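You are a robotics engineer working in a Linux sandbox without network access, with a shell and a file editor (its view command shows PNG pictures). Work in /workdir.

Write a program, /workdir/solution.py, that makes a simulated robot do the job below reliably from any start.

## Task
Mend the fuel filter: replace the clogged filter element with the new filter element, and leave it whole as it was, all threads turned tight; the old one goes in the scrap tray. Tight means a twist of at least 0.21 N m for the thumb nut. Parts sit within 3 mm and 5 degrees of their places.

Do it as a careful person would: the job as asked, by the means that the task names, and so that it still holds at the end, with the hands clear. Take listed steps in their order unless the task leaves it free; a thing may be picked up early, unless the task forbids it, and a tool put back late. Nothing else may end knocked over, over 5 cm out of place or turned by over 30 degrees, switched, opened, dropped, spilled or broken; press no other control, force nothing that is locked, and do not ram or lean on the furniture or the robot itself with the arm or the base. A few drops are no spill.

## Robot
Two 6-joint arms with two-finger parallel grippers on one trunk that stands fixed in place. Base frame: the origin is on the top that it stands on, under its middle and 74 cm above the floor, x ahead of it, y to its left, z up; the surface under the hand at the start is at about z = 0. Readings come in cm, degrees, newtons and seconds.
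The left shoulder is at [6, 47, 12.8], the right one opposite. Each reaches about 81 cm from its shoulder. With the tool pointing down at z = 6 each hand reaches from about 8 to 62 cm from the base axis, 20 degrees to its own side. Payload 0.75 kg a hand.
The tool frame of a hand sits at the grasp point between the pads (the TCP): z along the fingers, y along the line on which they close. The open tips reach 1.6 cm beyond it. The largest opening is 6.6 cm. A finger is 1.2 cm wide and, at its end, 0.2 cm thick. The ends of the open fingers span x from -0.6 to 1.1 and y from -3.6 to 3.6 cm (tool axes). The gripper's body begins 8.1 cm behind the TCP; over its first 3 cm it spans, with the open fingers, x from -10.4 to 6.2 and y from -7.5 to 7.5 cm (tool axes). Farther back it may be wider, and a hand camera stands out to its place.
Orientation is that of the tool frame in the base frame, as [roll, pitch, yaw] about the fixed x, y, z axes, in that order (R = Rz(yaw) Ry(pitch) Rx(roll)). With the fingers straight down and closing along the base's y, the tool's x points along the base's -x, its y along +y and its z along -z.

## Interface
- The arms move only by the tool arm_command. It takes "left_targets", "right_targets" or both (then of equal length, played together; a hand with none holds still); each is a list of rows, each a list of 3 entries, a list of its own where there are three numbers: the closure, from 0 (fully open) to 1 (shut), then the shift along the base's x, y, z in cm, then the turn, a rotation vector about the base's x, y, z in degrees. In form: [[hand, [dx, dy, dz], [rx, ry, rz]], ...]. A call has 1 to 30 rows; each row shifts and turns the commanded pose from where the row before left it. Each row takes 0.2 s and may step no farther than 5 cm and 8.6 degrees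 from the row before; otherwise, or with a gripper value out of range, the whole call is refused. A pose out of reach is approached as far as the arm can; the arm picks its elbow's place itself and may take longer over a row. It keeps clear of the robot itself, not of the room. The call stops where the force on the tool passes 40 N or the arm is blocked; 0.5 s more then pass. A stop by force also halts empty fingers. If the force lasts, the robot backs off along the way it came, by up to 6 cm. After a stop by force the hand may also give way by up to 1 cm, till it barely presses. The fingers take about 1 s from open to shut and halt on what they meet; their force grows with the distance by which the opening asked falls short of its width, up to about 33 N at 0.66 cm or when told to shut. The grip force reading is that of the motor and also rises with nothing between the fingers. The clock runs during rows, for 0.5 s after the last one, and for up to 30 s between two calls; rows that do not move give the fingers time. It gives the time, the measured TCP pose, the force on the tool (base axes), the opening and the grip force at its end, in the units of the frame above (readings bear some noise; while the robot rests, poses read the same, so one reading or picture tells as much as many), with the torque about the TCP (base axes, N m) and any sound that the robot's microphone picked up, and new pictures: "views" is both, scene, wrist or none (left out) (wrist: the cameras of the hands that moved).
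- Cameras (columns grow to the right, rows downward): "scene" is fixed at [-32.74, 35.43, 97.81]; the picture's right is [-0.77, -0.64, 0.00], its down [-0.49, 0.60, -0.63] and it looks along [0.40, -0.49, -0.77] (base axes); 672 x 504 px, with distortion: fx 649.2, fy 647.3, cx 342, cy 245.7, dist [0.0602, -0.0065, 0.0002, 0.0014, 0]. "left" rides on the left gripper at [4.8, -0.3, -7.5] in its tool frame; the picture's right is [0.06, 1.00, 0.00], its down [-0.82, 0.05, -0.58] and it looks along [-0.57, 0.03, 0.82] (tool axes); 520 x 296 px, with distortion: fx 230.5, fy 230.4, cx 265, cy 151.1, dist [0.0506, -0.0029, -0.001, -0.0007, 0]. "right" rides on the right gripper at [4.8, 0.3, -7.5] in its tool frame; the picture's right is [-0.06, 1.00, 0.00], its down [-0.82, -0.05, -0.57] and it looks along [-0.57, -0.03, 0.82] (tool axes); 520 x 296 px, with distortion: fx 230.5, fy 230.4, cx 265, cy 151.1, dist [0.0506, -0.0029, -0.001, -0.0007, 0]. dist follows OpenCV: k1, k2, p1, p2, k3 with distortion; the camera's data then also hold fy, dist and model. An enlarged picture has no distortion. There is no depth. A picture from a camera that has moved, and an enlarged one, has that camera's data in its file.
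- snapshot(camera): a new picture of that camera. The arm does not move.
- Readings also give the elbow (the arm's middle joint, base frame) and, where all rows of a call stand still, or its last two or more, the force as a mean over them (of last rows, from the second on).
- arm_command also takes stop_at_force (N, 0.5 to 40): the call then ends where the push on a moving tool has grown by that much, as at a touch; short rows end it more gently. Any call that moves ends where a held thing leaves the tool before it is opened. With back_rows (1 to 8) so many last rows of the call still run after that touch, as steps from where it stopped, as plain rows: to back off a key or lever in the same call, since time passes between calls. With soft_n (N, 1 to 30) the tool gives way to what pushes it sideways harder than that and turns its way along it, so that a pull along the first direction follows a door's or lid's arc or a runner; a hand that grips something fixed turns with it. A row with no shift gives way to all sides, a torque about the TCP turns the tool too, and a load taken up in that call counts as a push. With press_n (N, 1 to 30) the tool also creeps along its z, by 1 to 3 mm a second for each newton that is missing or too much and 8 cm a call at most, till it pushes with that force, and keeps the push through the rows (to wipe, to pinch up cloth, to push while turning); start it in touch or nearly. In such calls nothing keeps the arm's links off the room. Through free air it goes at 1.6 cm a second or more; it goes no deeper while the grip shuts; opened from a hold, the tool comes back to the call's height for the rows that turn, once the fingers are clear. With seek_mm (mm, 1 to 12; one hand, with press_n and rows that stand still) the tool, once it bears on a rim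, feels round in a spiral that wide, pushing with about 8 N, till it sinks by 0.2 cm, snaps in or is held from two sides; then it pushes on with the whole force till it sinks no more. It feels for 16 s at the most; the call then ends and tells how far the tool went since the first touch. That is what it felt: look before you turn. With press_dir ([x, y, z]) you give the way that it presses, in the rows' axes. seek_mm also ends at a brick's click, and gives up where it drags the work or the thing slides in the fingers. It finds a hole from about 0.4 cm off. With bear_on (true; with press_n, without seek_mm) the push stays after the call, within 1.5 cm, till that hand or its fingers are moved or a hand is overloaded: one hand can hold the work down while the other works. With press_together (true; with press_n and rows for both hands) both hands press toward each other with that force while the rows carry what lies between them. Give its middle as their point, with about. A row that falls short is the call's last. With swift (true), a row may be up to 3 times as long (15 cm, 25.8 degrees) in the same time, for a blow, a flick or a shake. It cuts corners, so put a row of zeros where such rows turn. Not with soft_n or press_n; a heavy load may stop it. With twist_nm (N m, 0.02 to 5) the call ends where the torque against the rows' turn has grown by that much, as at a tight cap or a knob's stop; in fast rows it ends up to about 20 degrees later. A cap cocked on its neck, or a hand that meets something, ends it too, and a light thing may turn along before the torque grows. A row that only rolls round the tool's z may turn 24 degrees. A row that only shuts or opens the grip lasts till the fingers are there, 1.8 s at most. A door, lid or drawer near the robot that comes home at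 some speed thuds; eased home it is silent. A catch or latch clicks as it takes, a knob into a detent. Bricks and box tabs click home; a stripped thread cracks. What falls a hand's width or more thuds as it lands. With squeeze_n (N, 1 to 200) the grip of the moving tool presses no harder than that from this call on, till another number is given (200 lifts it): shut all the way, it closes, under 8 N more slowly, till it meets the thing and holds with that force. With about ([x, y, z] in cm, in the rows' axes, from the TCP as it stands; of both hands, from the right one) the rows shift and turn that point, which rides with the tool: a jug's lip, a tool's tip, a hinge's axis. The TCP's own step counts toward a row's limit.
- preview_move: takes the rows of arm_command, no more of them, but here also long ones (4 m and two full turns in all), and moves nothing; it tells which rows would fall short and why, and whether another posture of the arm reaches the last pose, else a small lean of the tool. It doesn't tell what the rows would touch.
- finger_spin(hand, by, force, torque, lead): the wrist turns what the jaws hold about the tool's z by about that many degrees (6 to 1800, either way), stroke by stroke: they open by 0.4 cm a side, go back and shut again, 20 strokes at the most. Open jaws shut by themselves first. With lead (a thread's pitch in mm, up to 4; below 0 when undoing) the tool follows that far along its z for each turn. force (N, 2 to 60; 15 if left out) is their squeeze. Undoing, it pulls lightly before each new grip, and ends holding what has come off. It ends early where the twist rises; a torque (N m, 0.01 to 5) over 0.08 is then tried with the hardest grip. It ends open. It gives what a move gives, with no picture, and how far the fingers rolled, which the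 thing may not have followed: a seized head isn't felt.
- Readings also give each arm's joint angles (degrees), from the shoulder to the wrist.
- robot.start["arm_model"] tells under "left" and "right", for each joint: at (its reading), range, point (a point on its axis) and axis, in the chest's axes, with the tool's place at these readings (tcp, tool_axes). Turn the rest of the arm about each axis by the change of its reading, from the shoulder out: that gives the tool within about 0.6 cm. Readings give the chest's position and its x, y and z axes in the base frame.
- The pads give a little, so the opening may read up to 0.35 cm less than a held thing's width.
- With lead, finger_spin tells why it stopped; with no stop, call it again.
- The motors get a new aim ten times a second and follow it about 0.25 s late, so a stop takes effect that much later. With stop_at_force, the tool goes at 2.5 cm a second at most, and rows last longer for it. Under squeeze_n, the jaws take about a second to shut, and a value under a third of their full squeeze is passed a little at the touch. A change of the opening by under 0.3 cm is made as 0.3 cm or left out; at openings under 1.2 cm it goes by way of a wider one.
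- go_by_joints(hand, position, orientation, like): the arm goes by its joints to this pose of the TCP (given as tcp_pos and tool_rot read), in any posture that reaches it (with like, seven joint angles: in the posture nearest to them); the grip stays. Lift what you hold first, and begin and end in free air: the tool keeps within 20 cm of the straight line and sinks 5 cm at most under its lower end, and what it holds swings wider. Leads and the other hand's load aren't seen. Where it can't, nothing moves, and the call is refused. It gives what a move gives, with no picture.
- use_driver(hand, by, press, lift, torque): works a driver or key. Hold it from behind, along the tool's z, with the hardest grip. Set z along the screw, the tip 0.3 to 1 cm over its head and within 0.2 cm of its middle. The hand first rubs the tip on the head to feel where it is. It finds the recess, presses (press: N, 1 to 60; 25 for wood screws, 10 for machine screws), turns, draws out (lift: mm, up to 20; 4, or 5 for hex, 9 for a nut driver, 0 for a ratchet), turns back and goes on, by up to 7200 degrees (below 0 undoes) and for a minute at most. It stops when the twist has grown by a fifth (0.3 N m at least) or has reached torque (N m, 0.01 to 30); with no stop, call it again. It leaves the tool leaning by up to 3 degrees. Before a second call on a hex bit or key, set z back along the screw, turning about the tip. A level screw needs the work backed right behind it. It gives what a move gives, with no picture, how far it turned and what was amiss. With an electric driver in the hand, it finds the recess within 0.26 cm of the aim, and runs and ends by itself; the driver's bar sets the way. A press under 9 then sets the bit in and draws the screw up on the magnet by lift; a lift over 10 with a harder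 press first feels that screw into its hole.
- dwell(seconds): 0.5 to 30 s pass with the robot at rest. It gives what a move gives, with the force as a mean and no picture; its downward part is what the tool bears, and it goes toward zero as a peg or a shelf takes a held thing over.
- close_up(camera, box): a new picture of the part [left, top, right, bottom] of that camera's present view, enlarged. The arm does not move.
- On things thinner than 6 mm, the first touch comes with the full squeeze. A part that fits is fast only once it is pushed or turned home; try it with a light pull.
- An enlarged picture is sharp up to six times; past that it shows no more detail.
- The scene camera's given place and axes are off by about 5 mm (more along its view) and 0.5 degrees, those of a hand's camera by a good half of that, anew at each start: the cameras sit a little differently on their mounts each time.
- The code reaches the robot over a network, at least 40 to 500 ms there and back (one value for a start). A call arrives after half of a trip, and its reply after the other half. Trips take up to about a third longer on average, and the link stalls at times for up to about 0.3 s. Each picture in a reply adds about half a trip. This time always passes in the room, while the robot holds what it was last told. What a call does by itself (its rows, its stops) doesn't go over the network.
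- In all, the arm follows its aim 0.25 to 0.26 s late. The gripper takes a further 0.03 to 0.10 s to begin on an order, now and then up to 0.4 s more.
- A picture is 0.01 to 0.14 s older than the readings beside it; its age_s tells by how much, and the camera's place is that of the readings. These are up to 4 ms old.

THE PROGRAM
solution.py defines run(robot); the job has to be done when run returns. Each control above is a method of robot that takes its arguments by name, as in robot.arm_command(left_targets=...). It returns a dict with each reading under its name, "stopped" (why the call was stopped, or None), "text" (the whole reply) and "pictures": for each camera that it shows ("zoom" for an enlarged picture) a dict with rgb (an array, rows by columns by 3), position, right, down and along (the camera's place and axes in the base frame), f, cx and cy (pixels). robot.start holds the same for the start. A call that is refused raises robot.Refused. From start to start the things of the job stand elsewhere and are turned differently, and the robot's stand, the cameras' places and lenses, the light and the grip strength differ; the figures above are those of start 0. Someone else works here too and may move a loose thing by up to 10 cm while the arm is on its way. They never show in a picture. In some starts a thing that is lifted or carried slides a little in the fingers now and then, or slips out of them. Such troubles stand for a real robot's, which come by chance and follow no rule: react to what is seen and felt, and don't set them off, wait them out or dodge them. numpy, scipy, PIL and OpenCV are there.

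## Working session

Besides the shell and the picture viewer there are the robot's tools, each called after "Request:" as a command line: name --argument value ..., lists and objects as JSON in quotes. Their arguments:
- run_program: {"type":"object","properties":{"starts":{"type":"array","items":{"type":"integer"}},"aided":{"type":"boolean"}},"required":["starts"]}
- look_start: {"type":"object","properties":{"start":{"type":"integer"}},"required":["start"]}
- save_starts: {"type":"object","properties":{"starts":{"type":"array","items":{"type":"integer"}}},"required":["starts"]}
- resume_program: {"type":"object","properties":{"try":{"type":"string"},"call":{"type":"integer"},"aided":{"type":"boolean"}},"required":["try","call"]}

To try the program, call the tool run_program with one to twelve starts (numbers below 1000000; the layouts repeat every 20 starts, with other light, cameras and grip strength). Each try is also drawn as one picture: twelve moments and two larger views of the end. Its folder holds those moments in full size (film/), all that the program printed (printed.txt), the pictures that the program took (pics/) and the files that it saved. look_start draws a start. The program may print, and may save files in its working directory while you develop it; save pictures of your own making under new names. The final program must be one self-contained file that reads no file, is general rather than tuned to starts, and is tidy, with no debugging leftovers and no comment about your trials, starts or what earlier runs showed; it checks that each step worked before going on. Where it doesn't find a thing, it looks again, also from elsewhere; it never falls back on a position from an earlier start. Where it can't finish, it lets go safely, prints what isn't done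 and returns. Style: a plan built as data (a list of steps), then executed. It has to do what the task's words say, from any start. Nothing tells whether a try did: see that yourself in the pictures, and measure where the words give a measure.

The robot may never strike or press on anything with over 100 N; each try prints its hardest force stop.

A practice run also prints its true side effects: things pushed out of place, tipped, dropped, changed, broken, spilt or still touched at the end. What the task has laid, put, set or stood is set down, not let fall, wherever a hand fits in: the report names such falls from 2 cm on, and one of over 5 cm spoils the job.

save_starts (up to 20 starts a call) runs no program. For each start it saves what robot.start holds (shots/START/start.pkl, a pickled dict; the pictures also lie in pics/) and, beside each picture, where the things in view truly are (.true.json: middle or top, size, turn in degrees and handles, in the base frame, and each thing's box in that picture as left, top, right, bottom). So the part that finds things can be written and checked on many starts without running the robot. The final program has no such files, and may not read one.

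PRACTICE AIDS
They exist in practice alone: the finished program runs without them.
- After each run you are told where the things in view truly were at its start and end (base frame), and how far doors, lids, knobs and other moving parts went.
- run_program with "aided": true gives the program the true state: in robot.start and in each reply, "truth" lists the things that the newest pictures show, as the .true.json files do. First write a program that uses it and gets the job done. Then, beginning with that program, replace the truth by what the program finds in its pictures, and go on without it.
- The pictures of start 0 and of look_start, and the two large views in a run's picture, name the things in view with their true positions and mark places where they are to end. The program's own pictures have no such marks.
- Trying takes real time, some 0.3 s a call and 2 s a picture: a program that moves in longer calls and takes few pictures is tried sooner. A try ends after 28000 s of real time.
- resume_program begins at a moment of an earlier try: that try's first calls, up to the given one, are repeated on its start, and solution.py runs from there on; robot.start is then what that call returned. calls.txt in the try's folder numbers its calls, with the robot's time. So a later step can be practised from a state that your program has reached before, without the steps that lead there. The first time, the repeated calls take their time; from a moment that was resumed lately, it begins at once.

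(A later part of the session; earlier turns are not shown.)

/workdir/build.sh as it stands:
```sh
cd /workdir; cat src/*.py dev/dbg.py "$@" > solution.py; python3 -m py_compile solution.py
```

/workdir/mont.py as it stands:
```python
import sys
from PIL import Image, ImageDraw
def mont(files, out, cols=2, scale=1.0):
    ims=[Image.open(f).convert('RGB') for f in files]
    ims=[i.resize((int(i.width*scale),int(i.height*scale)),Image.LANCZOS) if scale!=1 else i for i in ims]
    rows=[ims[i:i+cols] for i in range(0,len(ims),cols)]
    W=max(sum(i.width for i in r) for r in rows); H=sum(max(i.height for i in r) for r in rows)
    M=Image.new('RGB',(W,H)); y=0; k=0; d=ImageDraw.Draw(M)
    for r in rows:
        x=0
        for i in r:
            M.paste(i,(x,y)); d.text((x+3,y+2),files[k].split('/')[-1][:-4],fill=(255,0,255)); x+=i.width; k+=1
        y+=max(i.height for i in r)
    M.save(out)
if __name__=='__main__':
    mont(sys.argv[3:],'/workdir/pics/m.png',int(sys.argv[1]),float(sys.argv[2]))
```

Request:
run_program --starts '[7010,7011,7012,7013,7014,7015,7016,7017,7018,7019]'

```text
start 7010: the program ran to its end; ended at 824 s after 526 calls; force stops 0; side effects: none; picture: runs/075_start7010/film.png
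truly, at the start (base frame, cm): new filter element middle [28.4, -13.1, 4.1], turned 99.0 degrees; filter cover middle [27.0, 5.0, 9.7], turned -90.0 degrees; thumb nut middle [27.0, 5.0, 13.5], turned -90.0 degrees; scrap top [30.0, 26.0, 0.4], turned -90.0 degrees; scrap tray middle [30.0, 26.0, 1.8], turned -90.0 degrees; valve pack middle [29.4, 41.0, 1.1], turned 180.0 degrees; leaflet middle [58.3, 1.5, 13.3], turned -95.0 degrees
truly, at the end (base frame, cm): filter cover middle [27.0, 5.1, 9.7], turned -96.0 degrees; thumb nut middle [27.0, 5.0, 13.5], turned 48.0 degrees; clogged filter element middle [29.8, 27.3, 4.5], turned -66.0 degrees; valve pack middle [29.4, 41.0, 1.1], turned 180.0 degrees; scrap tray middle [30.0, 26.0, 1.8], turned -90.0 degrees; duct tape middle [59.0, -50.0, 2.4], turned -30.0 degrees
Done: the filter is whole and tight with the new element, and the old one is in the scrap tray.

start 7011: the program ran to its end; ended at 787 s after 555 calls; force stops 0; side effects: none; picture: runs/075_start7011/film.png
truly, at the start (base frame, cm): new filter element middle [36.9, -11.9, 4.1], turned 90.0 degrees; filter cover middle [27.0, 5.0, 9.7], turned -90.0 degrees; thumb nut middle [27.0, 5.0, 13.5], turned -90.0 degrees; scrap top [30.0, 26.0, 0.4], turned -90.0 degrees; scrap tray middle [30.0, 26.0, 1.8], turned -90.0 degrees; valve pack middle [29.4, 41.0, 1.1], turned 180.0 degrees; leaflet middle [58.4, 8.2, 13.3], turned -86.0 degrees; ball bearing middle [3.4, 9.0, 0.7], turned -97.0 degrees; duct tape middle [59.0, -50.0, 2.4], turned -30.0 degrees
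truly, at the end (base frame, cm): filter cover middle [27.0, 5.1, 9.7], turned -97.0 degrees; thumb nut middle [27.0, 5.0, 13.5], turned 58.0 degrees; clogged filter element middle [29.9, 27.3, 4.5], turned -65.0 degrees; scrap top [30.1, 26.0, 0.4], turned -90.0 degrees; valve pack middle [29.4, 41.0, 1.1], turned 180.0 degrees; scrap tray middle [30.1, 26.0, 1.8], turned -90.0 degrees; duct tape middle [59.0, -50.0, 2.4], turned -30.0 degrees
Done: the filter is whole and tight with the new element, and the old one is in the scrap tray.

start 7012: the program ran to its end; ended at 940 s after 495 calls; force stops 0; side effects: none; picture: runs/075_start7012/film.png
truly, at the start (base frame, cm): new filter element middle [22.3, -18.3, 4.1], turned -85.0 degrees; filter cover middle [27.0, 5.0, 9.7], turned -90.0 degrees; thumb nut middle [27.0, 5.0, 13.5], turned -90.0 degrees; scrap top [30.0, 26.0, 0.4], turned -90.0 degrees; scrap tray middle [30.0, 26.0, 1.8], turned -90.0 degrees; valve pack middle [29.4, 41.0, 1.1], turned 180.0 degrees; leaflet middle [54.0, 6.6, 13.3], turned -101.0 degrees; ball bearing middle [3.4, 9.0, 0.7], turned -97.0 degrees
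truly, at the end (base frame, cm): filter cover middle [26.9, 5.0, 9.7], turned -97.0 degrees; thumb nut middle [27.0, 5.0, 13.5], turned 58.0 degrees; clogged filter element middle [29.8, 24.0, 4.5], turned -99.0 degrees; scrap top [30.0, 26.0, 0.4], turned -90.0 degrees; valve pack middle [29.4, 41.0, 1.1], turned 180.0 degrees; scrap tray middle [30.0, 26.0, 1.8], turned -90.0 degrees; duct tape middle [59.0, -50.0, 2.4], turned -30.0 degrees
Done: the filter is whole and tight with the new element, and the old one is in the scrap tray.

start 7013: the program ran to its end; ended at 908 s after 506 calls; force stops 0; side effects: none; picture: runs/075_start7013/film.png
truly, at the start (base frame, cm): new filter element middle [21.4, -22.8, 4.1], turned 126.0 degrees; filter cover middle [12.0, -10.0, 9.7], turned -90.0 degrees; thumb nut middle [12.0, -10.0, 13.5], turned -90.0 degrees; scrap top [15.0, 11.0, 0.4], turned -90.0 degrees; leaflet middle [42.2, -13.7, 13.3], turned -102.0 degrees; duct tape middle [44.0, -65.0, 2.4], turned -30.0 degrees; valve pack middle [14.4, 26.0, 1.1], turned 180.0 degrees
truly, at the end (base frame, cm): filter cover middle [12.0, -10.0, 9.7], turned -85.0 degrees; thumb nut middle [12.0, -10.0, 13.5], turned 54.0 degrees; clogged filter element middle [15.2, 9.5, 4.5], turned -89.0 degrees; scrap top [15.0, 11.1, 0.4], turned -90.0 degrees; duct tape middle [44.0, -65.0, 2.4], turned -30.0 degrees; valve pack middle [14.4, 26.0, 1.1], turned 180.0 degrees; leaflet middle [42.2, -13.7, 13.3], turned -102.0 degrees
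put the new element in: the new element is not where it was
Done: the filter is whole and tight with the new element, and the old one is in the scrap tray.

start 7014: the program ran to its end; ended at 756 s after 486 calls; force stops 0; side effects: none; picture: runs/075_start7014/film.png
truly, at the start (base frame, cm): new filter element middle [6.1, -21.2, 4.1], turned 93.0 degrees; filter cover middle [12.0, -10.0, 9.7], turned -90.0 degrees; thumb nut middle [12.0, -10.0, 13.5], turned -90.0 degrees; scrap top [15.0, 11.0, 0.4], turned -90.0 degrees; duct tape middle [44.0, -65.0, 2.4], turned -30.0 degrees; valve pack middle [14.4, 26.0, 1.1], turned 180.0 degrees
truly, at the end (base frame, cm): filter cover middle [12.0, -10.0, 9.7], turned -88.0 degrees; thumb nut middle [12.0, -10.0, 13.5], turned 54.0 degrees; clogged filter element middle [14.9, 9.4, 4.5], turned -89.0 degrees; duct tape middle [44.0, -65.0, 2.4], turned -30.0 degrees; valve pack middle [14.4, 26.0, 1.1], turned 180.0 degrees
Done: the filter is whole and tight with the new element, and the old one is in the scrap tray.

start 7015: the program ran to its end; ended at 732 s after 488 calls; force stops 0; side effects: none; picture: runs/075_start7015/film.png
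truly, at the start (base frame, cm): new filter element middle [15.2, -23.4, 4.1], turned -105.0 degrees; filter cover middle [12.0, -10.0, 9.7], turned -90.0 degrees; thumb nut middle [12.0, -10.0, 13.5], turned -90.0 degrees; scrap top [15.0, 11.0, 0.4], turned -90.0 degrees; leaflet middle [39.0, -15.6, 13.3], turned -88.0 degrees; valve pack middle [14.4, 26.0, 1.1], turned 180.0 degrees
truly, at the end (base frame, cm): filter cover middle [12.0, -10.1, 9.7], turned -86.0 degrees; thumb nut middle [12.0, -10.0, 13.5], turned 53.0 degrees; clogged filter element middle [15.0, 9.4, 4.5], turned -74.0 degrees; scrap top [15.0, 11.0, 0.4], turned -90.0 degrees; duct tape middle [44.0, -65.0, 2.4], turned -30.0 degrees; leaflet middle [39.0, -15.6, 13.3], turned -88.0 degrees; valve pack middle [14.4, 26.0, 1.1], turned 180.0 degrees
Done: the filter is whole and tight with the new element, and the old one is in the scrap tray.

start 7016: the program ran to its end; ended at 771 s after 511 calls; force stops 0; side effects: none; picture: runs/075_start7016/film.png
truly, at the start (base frame, cm): new filter element middle [10.9, -24.4, 4.1], turned -32.0 degrees; filter cover middle [12.0, -10.0, 9.7], turned -90.0 degrees; thumb nut middle [12.0, -10.0, 13.5], turned -90.0 degrees; scrap top [15.0, 11.0, 0.4], turned -90.0 degrees; duct tape middle [44.0, -65.0, 2.4], turned -30.0 degrees; valve pack middle [14.4, 26.0, 1.1], turned 180.0 degrees
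truly, at the end (base frame, cm): filter cover middle [12.0, -10.1, 9.7], turned -50.0 degrees; thumb nut middle [12.0, -10.0, 13.5], turned 48.0 degrees; clogged filter element middle [15.2, 9.3, 4.5], turned -119.0 degrees; duct tape middle [44.0, -65.0, 2.4], turned -30.0 degrees; valve pack middle [14.4, 26.0, 1.1], turned 180.0 degrees
put the cover on: the cover is not where it was
Done: the filter is whole and tight with the new element, and the old one is in the scrap tray.

start 7017: the program ran to its end; ended at 1227 s after 1066 calls; force stops 0; side effects: none; picture: runs/075_start7017/film.png
truly, at the start (base frame, cm): new filter element middle [15.6, -22.6, 4.1], turned 147.0 degrees; filter cover middle [27.0, -15.0, 9.7], turned -90.0 degrees; thumb nut middle [27.0, -15.0, 13.5], turned -90.0 degrees; scrap top [30.0, 6.0, 0.4], turned -90.0 degrees; valve pack middle [29.4, 21.0, 1.1], turned 180.0 degrees; duct tape middle [59.0, -70.0, 2.4], turned -30.0 degrees; leaflet middle [52.8, -8.5, 13.3], turned -94.0 degrees
truly, at the end (base frame, cm): filter cover middle [27.0, -14.9, 9.7], turned -76.0 degrees; thumb nut middle [27.0, -15.0, 13.5], turned 52.0 degrees; clogged filter element middle [30.2, 4.7, 4.5], turned -67.0 degrees; scrap top [30.1, 6.1, 0.4], turned -90.0 degrees; valve pack middle [29.4, 21.0, 1.1], turned 180.0 degrees
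put the cover on: the cover does not go onto the stud
put the cover on: the cover does not go onto the stud
Done: the filter is whole and tight with the new element, and the old one is in the scrap tray.

start 7018: the program ran to its end; ended at 737 s after 479 calls; force stops 0; side effects: none; picture: runs/075_start7018/film.png
truly, at the start (base frame, cm): new filter element middle [20.5, -26.0, 4.1], turned -40.0 degrees; filter cover middle [12.0, -10.0, 9.7], turned -90.0 degrees; thumb nut middle [12.0, -10.0, 13.5], turned -90.0 degrees; scrap top [15.0, 11.0, 0.4], turned -90.0 degrees; valve pack middle [14.4, 26.0, 1.1], turned 180.0 degrees; leaflet middle [40.5, -1.3, 13.3], turned -101.0 degrees
truly, at the end (base frame, cm): filter cover middle [12.0, -10.0, 9.7], turned -83.0 degrees; thumb nut middle [12.0, -10.0, 13.5], turned 57.0 degrees; clogged filter element middle [14.9, 11.2, 4.5], turned -88.0 degrees; scrap top [15.0, 11.0, 0.4], turned -90.0 degrees; duct tape middle [44.0, -65.0, 2.4], turned -30.0 degrees; valve pack middle [14.4, 26.0, 1.1], turned 180.0 degrees
put the new element in: the new element is not where it was
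Done: the filter is whole and tight with the new element, and the old one is in the scrap tray.

start 7019: the program ran to its end; ended at 992 s after 547 calls; force stops 0; side effects: none; picture: runs/075_start7019/film.png
truly, at the start (base frame, cm): new filter element middle [11.2, 18.9, 4.1], turned -102.0 degrees; filter cover middle [13.0, 5.0, 9.7], turned 90.0 degrees; thumb nut middle [13.0, 5.0, 13.5], turned 90.0 degrees; scrap top [10.0, -16.0, 0.4], turned 90.0 degrees; ball bearing middle [36.6, 1.0, 0.7], turned 83.0 degrees; scrap tray middle [10.0, -16.0, 1.8], turned 90.0 degrees; valve pack middle [10.6, -31.0, 1.1], turned 0.0 degrees
truly, at the end (base frame, cm): new filter element middle [13.0, 5.0, 5.9], turned -103.0 degrees; filter cover middle [12.9, 5.0, 9.7], turned 85.0 degrees; thumb nut middle [13.0, 5.0, 13.5], turned -137.0 degrees; clogged filter element middle [10.0, -14.3, 4.5], turned 92.0 degrees; scrap top [10.0, -16.0, 0.4], turned 90.0 degrees; valve pack middle [10.6, -31.0, 1.1], turned 0.0 degrees
set the cover aside: the cover slipped out of the fingers
set the cover aside: the cover slipped out of the fingers
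Done: the filter is whole and tight with the new element, and the old one is in the scrap tray.
```

```bash
cd /workdir; python3 - <<'P'
from PIL import Image, ImageDraw
import glob
ims=[]
for n in range(7000,7020):
    im=Image.open(glob.glob(f'runs/07?_start{n}/film.png')[0]).convert('RGB')
    c=im.crop((53,600,587,1000)).resize((427,320)); ImageDraw.Draw(c).text((4,4),str(n),fill=(255,0,255)); ims.append(c)
W=Image.new('RGB',(427*4,320*5))
for i,c in enumerate(ims): W.paste(c,(427*(i%4),320*(i//4)))
W.save('pics/ends_074.png')
P
ls runs/075_start7017/pics | grep png | sort -n | tr '\n' ' '; echo; ls runs/074_start7005/pics | grep png | sort -n | head -75 | tr '\n' ' '
```

```text
000_left.png 000_right.png 000_scene.png 004_scene.png 009_right.png 011_zoom.png 012_zoom.png 015_zoom.png 018_zoom.png 020_zoom.png 021_zoom.png 024_right.png 028_right.png 031_right.png 034_scene.png 037_right.png 041_scene.png 044_right.png 046_zoom.png 049_zoom.png 051_zoom.png 142_zoom.png 158_zoom.png 179_zoom.png 194_zoom.png 196_right.png 198_right.png 226_zoom.png 250_right.png 252_right.png 253_zoom.png 258_zoom.png 260_zoom.png 270_zoom.png 276_zoom.png 323_zoom.png 328_zoom.png 331_zoom.png 341_zoom.png 348_zoom.png 371_zoom.png 397_zoom.png 419_zoom.png 443_zoom.png 467_zoom.png 493_zoom.png 519_zoom.png 544_zoom.png 569_zoom.png 593_zoom.png 618_zoom.png 622_zoom.png 648_zoom.png 672_zoom.png 696_zoom.png 722_zoom.png 747_zoom.png 770_zoom.png 793_zoom.png 817_zoom.png 840_zoom.png 855_zoom.png 878_zoom.png 881_zoom.png 911_zoom.png 937_zoom.png 960_zoom.png 992_zoom.png 996_zoom.png 1001_zoom.png 1009_zoom.png 1014_zoom.png 1118_zoom.png 1120_right.png 1122_right.png 
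000_left.png 000_right.png 000_scene.png 001_scene.png 006_right.png 008_zoom.png 009_zoom.png 012_zoom.png 015_zoom.png 017_zoom.png 018_zoom.png 021_right.png 025_right.png 028_right.png 031_scene.png 034_right.png 037_scene.png 041_zoom.png 044_zoom.png 046_zoom.png 141_zoom.png 144_zoom.png 146_zoom.png 149_right.png 151_zoom.png 153_zoom.png 156_zoom.png 175_zoom.png 188_zoom.png 191_right.png 193_right.png 216_zoom.png 239_right.png 241_right.png 242_zoom.png 246_zoom.png 248_zoom.png 258_zoom.png 268_zoom.png 311_zoom.png 315_zoom.png 317_zoom.png 327_zoom.png 333_zoom.png 365_zoom.png 370_zoom.png 372_zoom.png 382_zoom.png 390_zoom.png 407_zoom.png 409_zoom.png 412_zoom.png 416_zoom.png 419_zoom.png 431_zoom.png 437_right.png 440_scene.png 443_right.png 446_right.png 448_right.png 453_left.png 455_left.png 457_left.png 458_scene.png 463_right.png 465_right.png 467_right.png 468_scene.png 472_left.png 474_left.png 476_left.png 477_scene.png 482_right.png 484_right.png 486_right.png 
```

View /workdir/pics/ends_074.png

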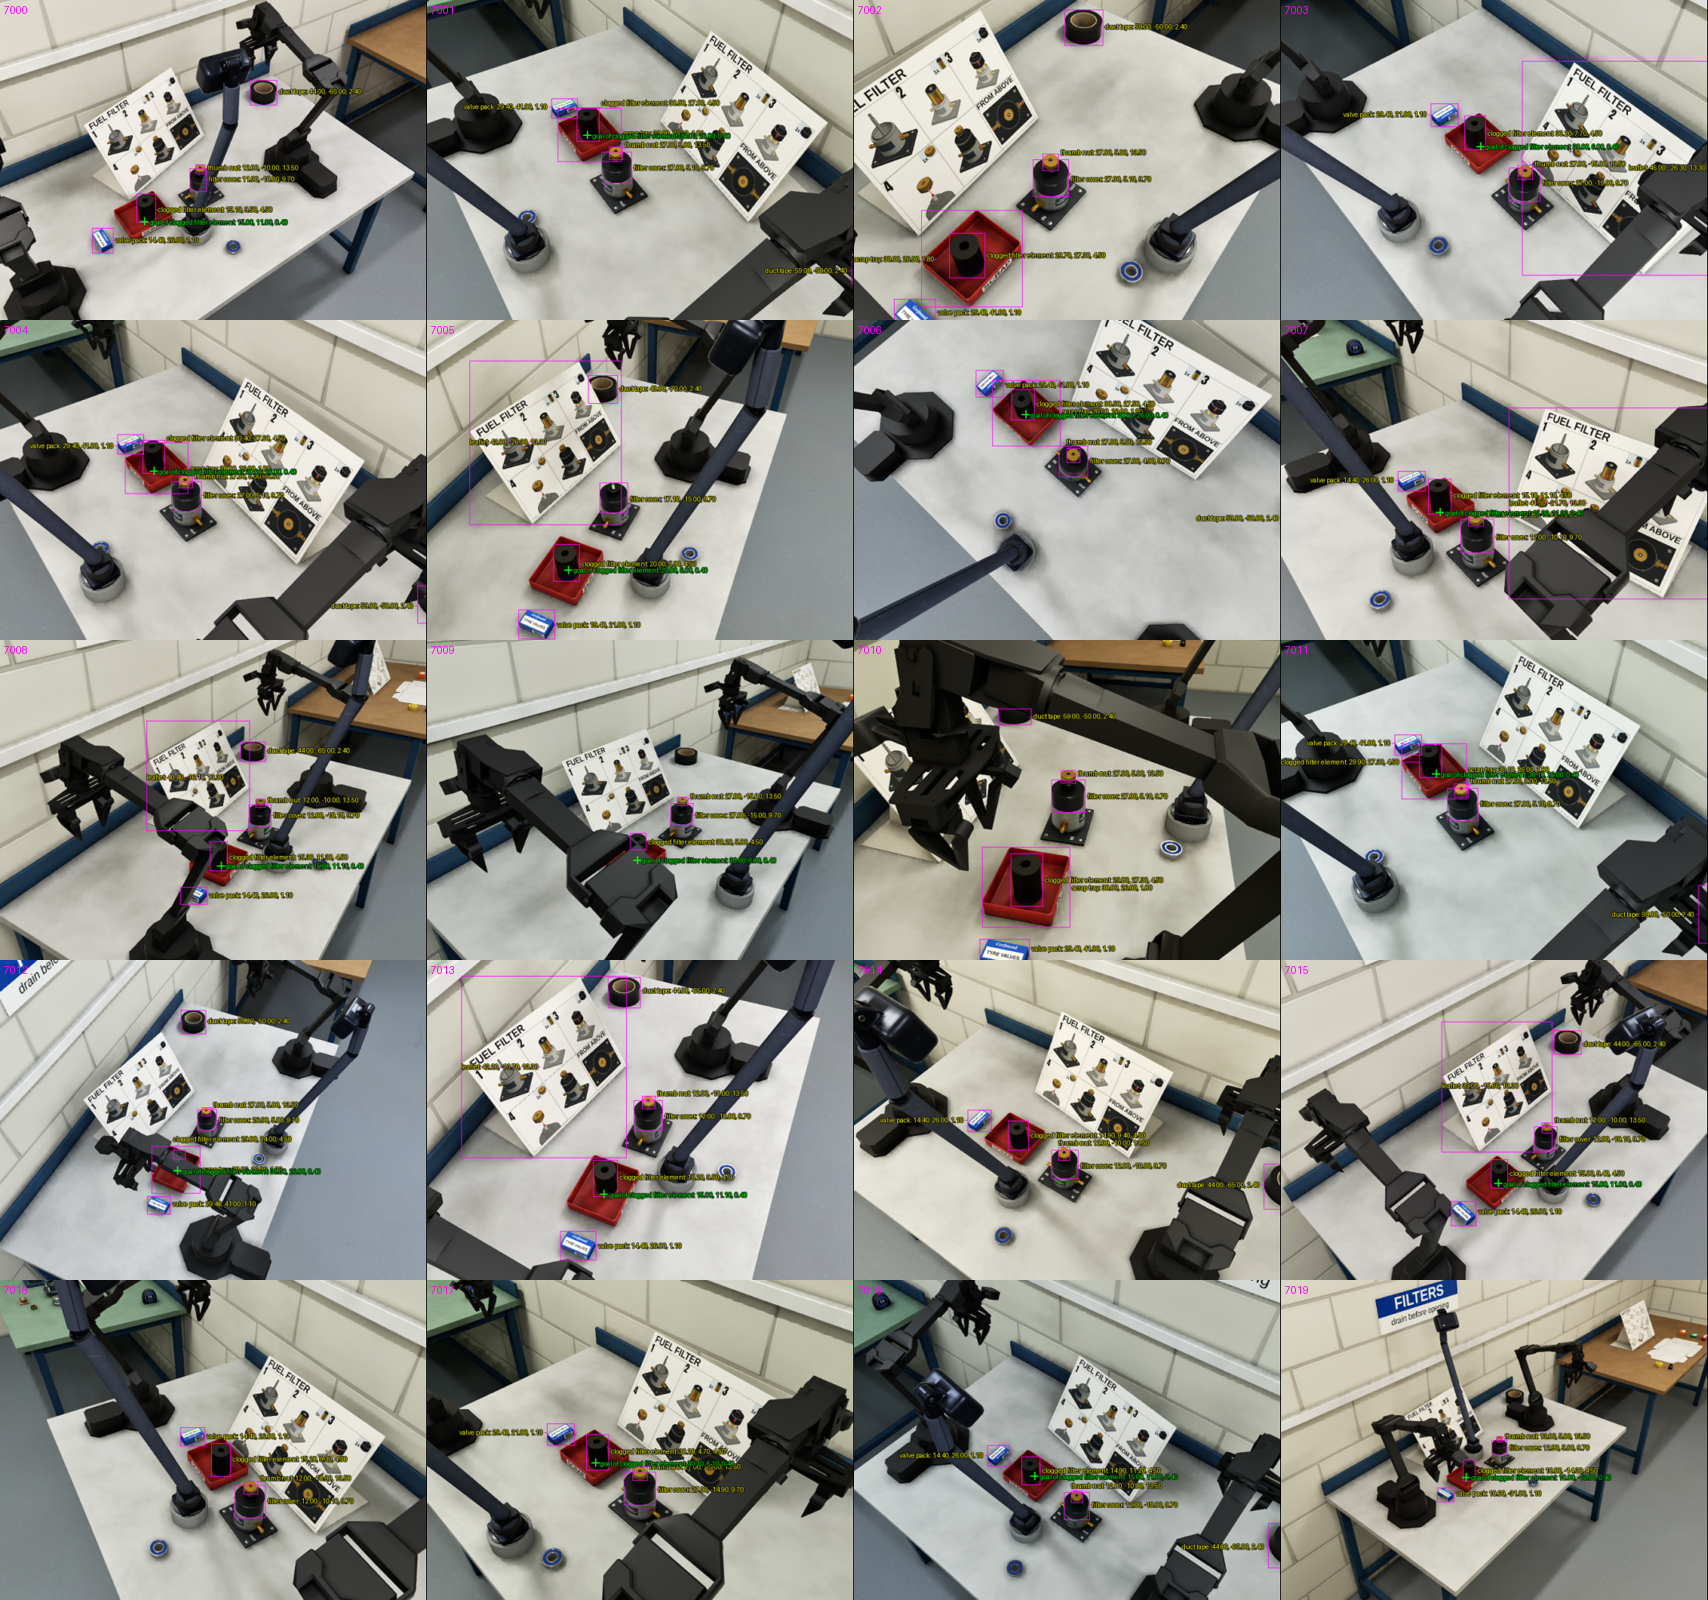

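```bash
cd /workdir && P=runs/075_start7017/pics; F=""; for n in 276 323 341 348 371 397 419 443 467 493 544 593 618 622 696 793 855 878 881 911 937 960 992; do F="$F $(ls $P/${n}_*.png)"; done; python3 mont.py 4 0.75 $F; cp pics/m.png pics/m1.png; P=runs/074_start7005/pics; F=""; for n in 141 149 151 365 370 372 382 390 407 409 412 416 419 431 437; do F="$F $(ls $P/${n}_*.png)"; done; python3 mont.py 4 0.75 $F; cp pics/m.png pics/m2.png; sed -n 318,400p runs/075_start7017/calls.txt | tr '\n' ';'
```

```text
318 470.3 s arm_command;319 471.1 s arm_command;320 471.9 s arm_command;321 472.6 s arm_command;322 473.4 s arm_command;323 474.2 s arm_command;324 475.0 s arm_command;325 475.7 s arm_command;326 476.5 s arm_command;327 477.3 s arm_command;328 478.1 s arm_command;329 481.6 s arm_command;330 481.7 s close_up;331 482.8 s arm_command;332 483.6 s arm_command;333 484.4 s arm_command;334 485.1 s arm_command;335 486.0 s arm_command;336 486.8 s arm_command;337 487.6 s arm_command;338 488.3 s arm_command;339 489.1 s arm_command;340 489.9 s arm_command;341 490.6 s arm_command;342 491.4 s arm_command;343 492.2 s arm_command;344 493.0 s arm_command;345 493.8 s arm_command;346 494.5 s arm_command;347 495.3 s arm_command;348 496.1 s arm_command;349 496.8 s arm_command;350 497.6 s arm_command;351 498.4 s arm_command;352 499.1 s arm_command;353 499.9 s arm_command;354 503.5 s arm_command;355 503.6 s close_up;356 504.7 s arm_command;357 505.4 s arm_command;358 506.2 s arm_command;359 507.0 s arm_command;360 507.8 s arm_command;361 508.5 s arm_command;362 509.3 s arm_command;363 510.1 s arm_command;364 510.9 s arm_command;365 511.6 s arm_command;366 512.4 s arm_command;367 513.2 s arm_command;368 514.0 s arm_command;369 514.7 s arm_command;370 515.5 s arm_command;371 516.3 s arm_command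;372 517.0 s arm_command;373 517.8 s arm_command;374 518.6 s arm_command;375 522.2 s arm_command;376 522.4 s close_up;377 523.5 s arm_command;378 524.3 s arm_command;379 525.1 s arm_command;380 525.9 s arm_command;381 526.6 s arm_command;382 527.4 s arm_command;383 528.2 s arm_command;384 529.0 s arm_command;385 529.7 s arm_command;386 530.6 s arm_command;387 531.4 s arm_command;388 532.2 s arm_command;389 533.0 s arm_command;390 533.7 s arm_command;391 534.5 s arm_command;392 535.3 s arm_command;393 536.0 s arm_command;394 536.8 s arm_command;395 537.6 s arm_command;396 538.4 s arm_command;397 539.1 s arm_command;398 542.7 s arm_command;399 542.8 s close_up;400 544.1 s arm_command;
```

View /workdir/pics/m1.png

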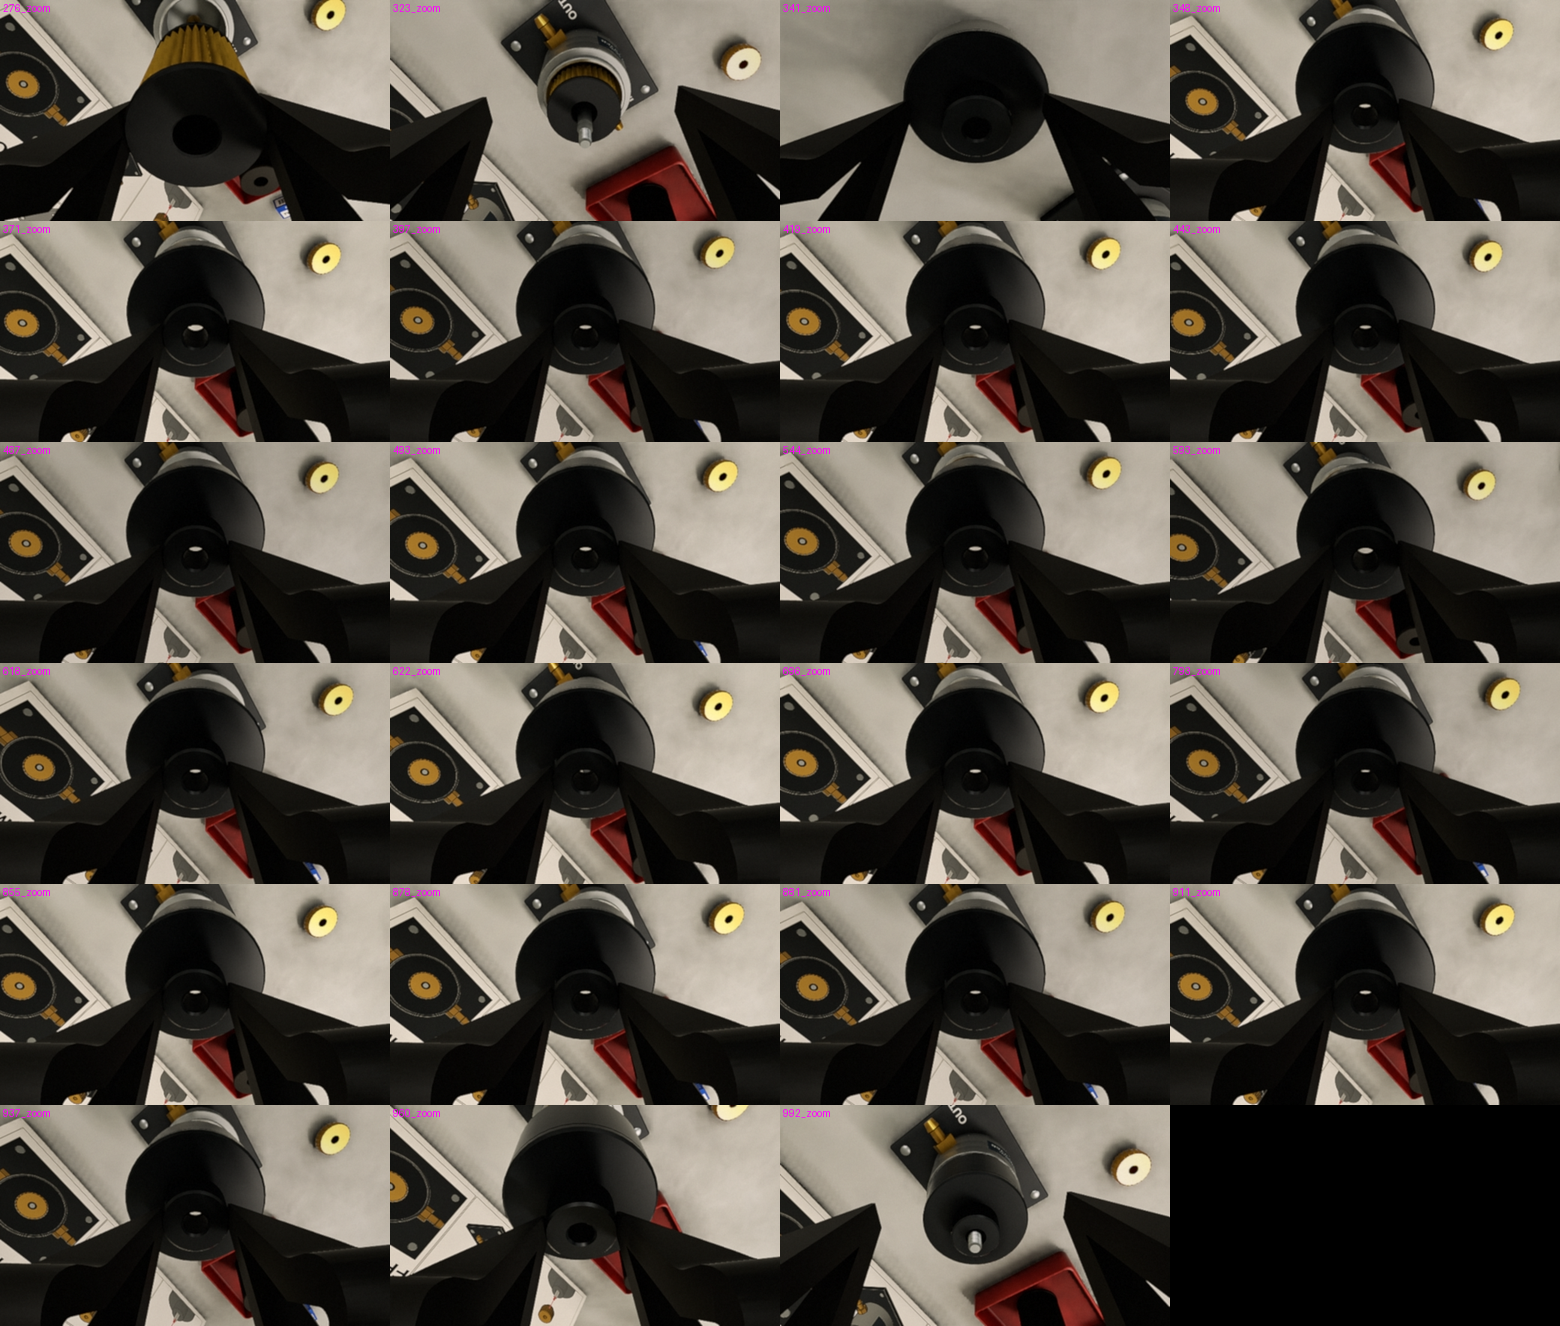

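View /workdir/pics/m2.png

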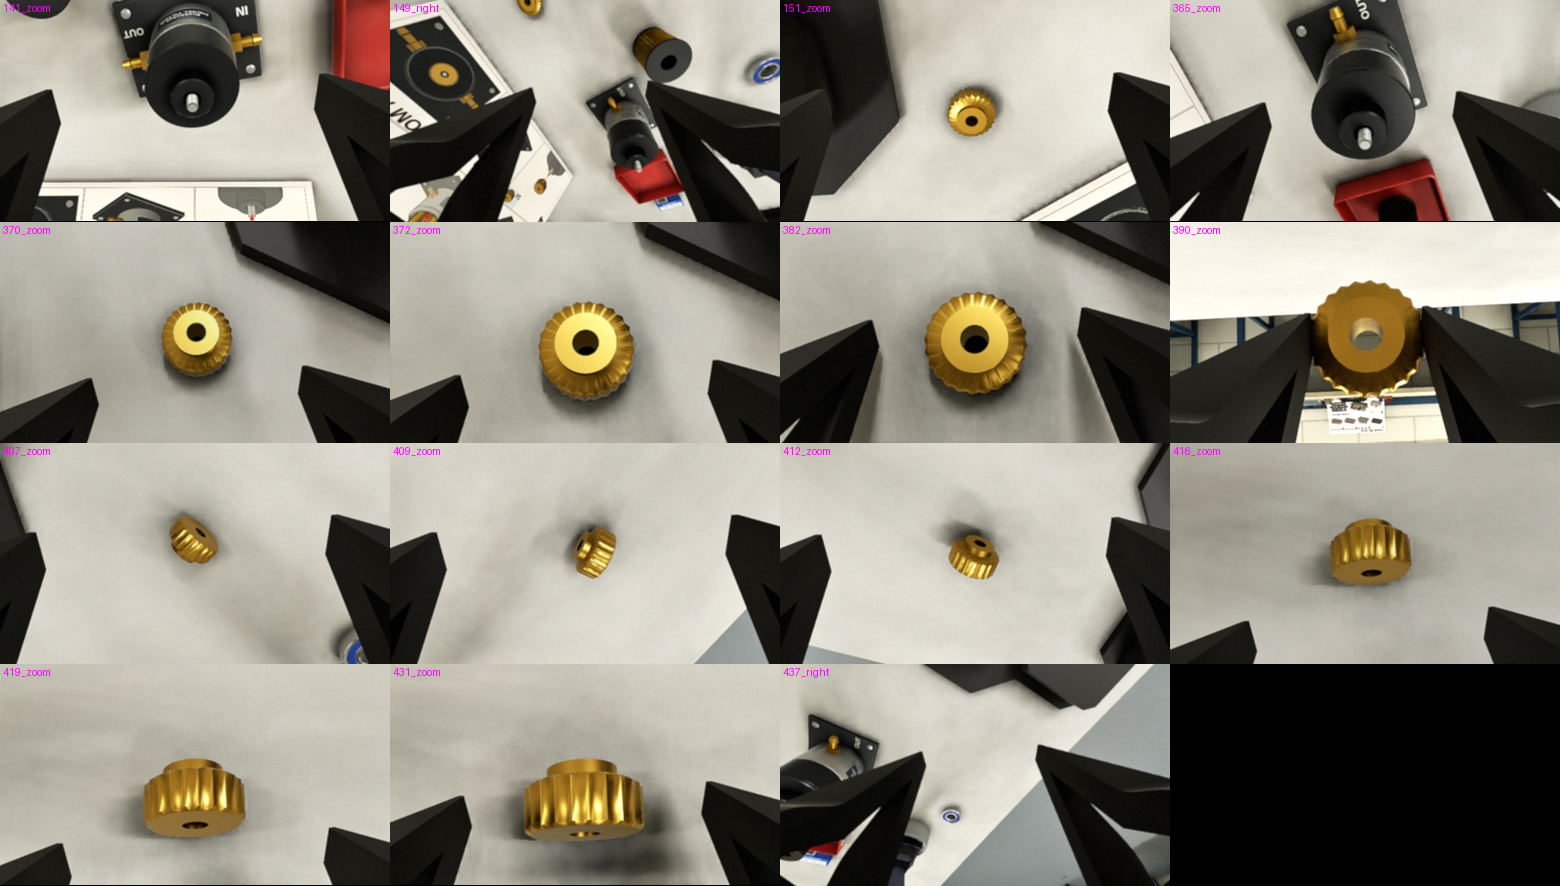

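```bash
cd /workdir && ./build.sh
```

```text
(no output)
```

Request:
run_program --starts '[7017]' --aided true

```text
start 7017: the program ran to its end; ended at 730 s after 494 calls; force stops 0; side effects: none; picture: runs/076_start7017/film.png
truly, at the start (base frame, cm): new filter element middle [15.6, -22.6, 4.1], turned 147.0 degrees; filter cover middle [27.0, -15.0, 9.7], turned -90.0 degrees; thumb nut middle [27.0, -15.0, 13.5], turned -90.0 degrees; scrap top [30.0, 6.0, 0.4], turned -90.0 degrees; valve pack middle [29.4, 21.0, 1.1], turned 180.0 degrees; duct tape middle [59.0, -70.0, 2.4], turned -30.0 degrees; leaflet middle [52.8, -8.5, 13.3], turned -94.0 degrees
truly, at the end (base frame, cm): filter cover middle [27.0, -14.9, 9.7], turned -84.0 degrees; thumb nut middle [27.0, -15.0, 13.5], turned 64.0 degrees; clogged filter element middle [30.1, 6.0, 4.5], turned -67.0 degrees; scrap top [30.0, 6.0, 0.4], turned -90.0 degrees; valve pack middle [29.4, 21.0, 1.1], turned 180.0 degrees
Done: the filter is whole and tight with the new element, and the old one is in the scrap tray.
```

```bash
cd /workdir && cp dev/clean_074.py solution.py; sed -n '/===== put the cover on/,/===== start the thumb/p' runs/076_start7017/log.txt | grep -v "judge\|matches" | cut -c1-260 | head -50
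```

```text
[432s #289] ===== put the cover on
[432s #289]  next move cover right grip tilt 0 w 3.1 to [ 26.23 -14.41   9.7 ] lean 0 to 0 goal cpu 0.6
[437s #291]   travel right [ 22.47 -34.59  11.15] tilt 0 j6 2 err [ 0.04 -0.01 -0.05 -0.01  0.44  0.22]
[441s #293]   measure cover 2.5 True (0.64, [-0.05, 0.01, 0.01, -0.4, 0.15, -1.06]) [ 22.42 -34.58   3.07] lean 0 to 0 true [23.2, -35.1, 2.9] tilt 0 yaw -111.0
[442s #294]   settle [ 0.07 -0.   -0.23 -0.3  -0.04  0.3 ] F [0.8 0.2 1. ]
[442s #295]   measure cover 0.8 True (0.71, [0.03, 0.04, 0.01, -0.21, 0.05, -0.86]) [ 22.44 -34.54   3.08] lean 0 to 0 true [23.2, -35.1, 2.9] tilt 0 yaw -111.0
[448s #303]   advance -> None n 8 end [ 0.05  0.05 -0.  ] Fz [2, 1, 0, 1, 1, 2, 1, 1] Fxy [0.9 0.3]
[448s #304]   measure cover 0.6 True (0.73, [0.03, 0.03, -0.02, -0.15, 0.03, -1.38]) [ 22.47 -34.51   3.07] lean 0 to 0 true [23.2, -35.1, 2.9] tilt 0 yaw -111.0
[449s #305]   settle [-0.02 -0.04 -0.1  -0.14  0.22  0.15] F [ 0.4 -0.6  0.6]
[451s #306]  closed cover 3.12 31.1
[459s #308]   travel right [ 26.23 -14.41  21.85] tilt 0 j6 3 err [-0.25  0.17  0.14  0.31 -0.49  0.04]
[462s #310]   hold cover [0.74, 0.25, 0.4] d [-0.05  0.   -0.11 -0.07 -0.07  0.15] [ 25.87 -14.21  19.15] lean 1 to -151 true [26.7, -14.8, 19.1] tilt 1 yaw -84.0
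[467s #315]   settle [ 0.11  0.1   0.23  0.41 -0.35 -0.07] F [-0.3 -0.1 -1.6]
[471s #320]   settle [ 0.05  0.01  0.04 -0.01 -0.07  0.12] F [ 1.3  2.9 -0.6]
[487s #341]   advance -> -0.04 n 21 end [ 0.01  0.05 -0.04] Fz [-1, 0, -1, -1, 0, 0, 0, 0, 0, -1, 0, 0, 1, 0, -2, -1, -1, -1, -1, 0, 8] Fxy [-0.7 -0.4]
[490s #343]  released cover 0 [ 26.25 -14.32   9.68] lean 0 to -106
[493s #345]   travel right [ 23.59 -18.66  21.  ] tilt 0 j6 3 err [-0.08  0.11  0.29  0.16 -0.29  0.11]
[493s #346]    TRUTH moved filter cover [ 26.7 -14.8  19.1] -> [ 27.  -14.9   9.7] tilt 0
[493s #346]   seated cover True [(0.8, [0.01, 0.02, -0.02, 0.04, 0.03, 0.03]), (0.72, [-0.03, 0.06, 0.07, -0.33, 0.31, -0.0])] true [27.0, -14.9, 9.7] tilt 0 yaw -84.0
[493s #346] ===== start the thumb nut on its thread
```

```bash
cd /workdir && ls && cmp solution.py dev/clean_074.py && echo same && wc -l solution.py src/*
```

```text
__pycache__
build.sh
clean.sh
dev
mont.py
pics
runs
shots
solution.py
src
start0
same
  1942 solution.py
   119 src/10_head.py
   166 src/20_shapes.py
   149 src/30_vision.py
   150 src/35_finding.py
   194 src/40_arm.py
   107 src/45_eyes.py
   207 src/50_bench.py
   399 src/60_hand.py
    92 src/65_nut.py
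   361 src/70_job.py
  3886 total
```

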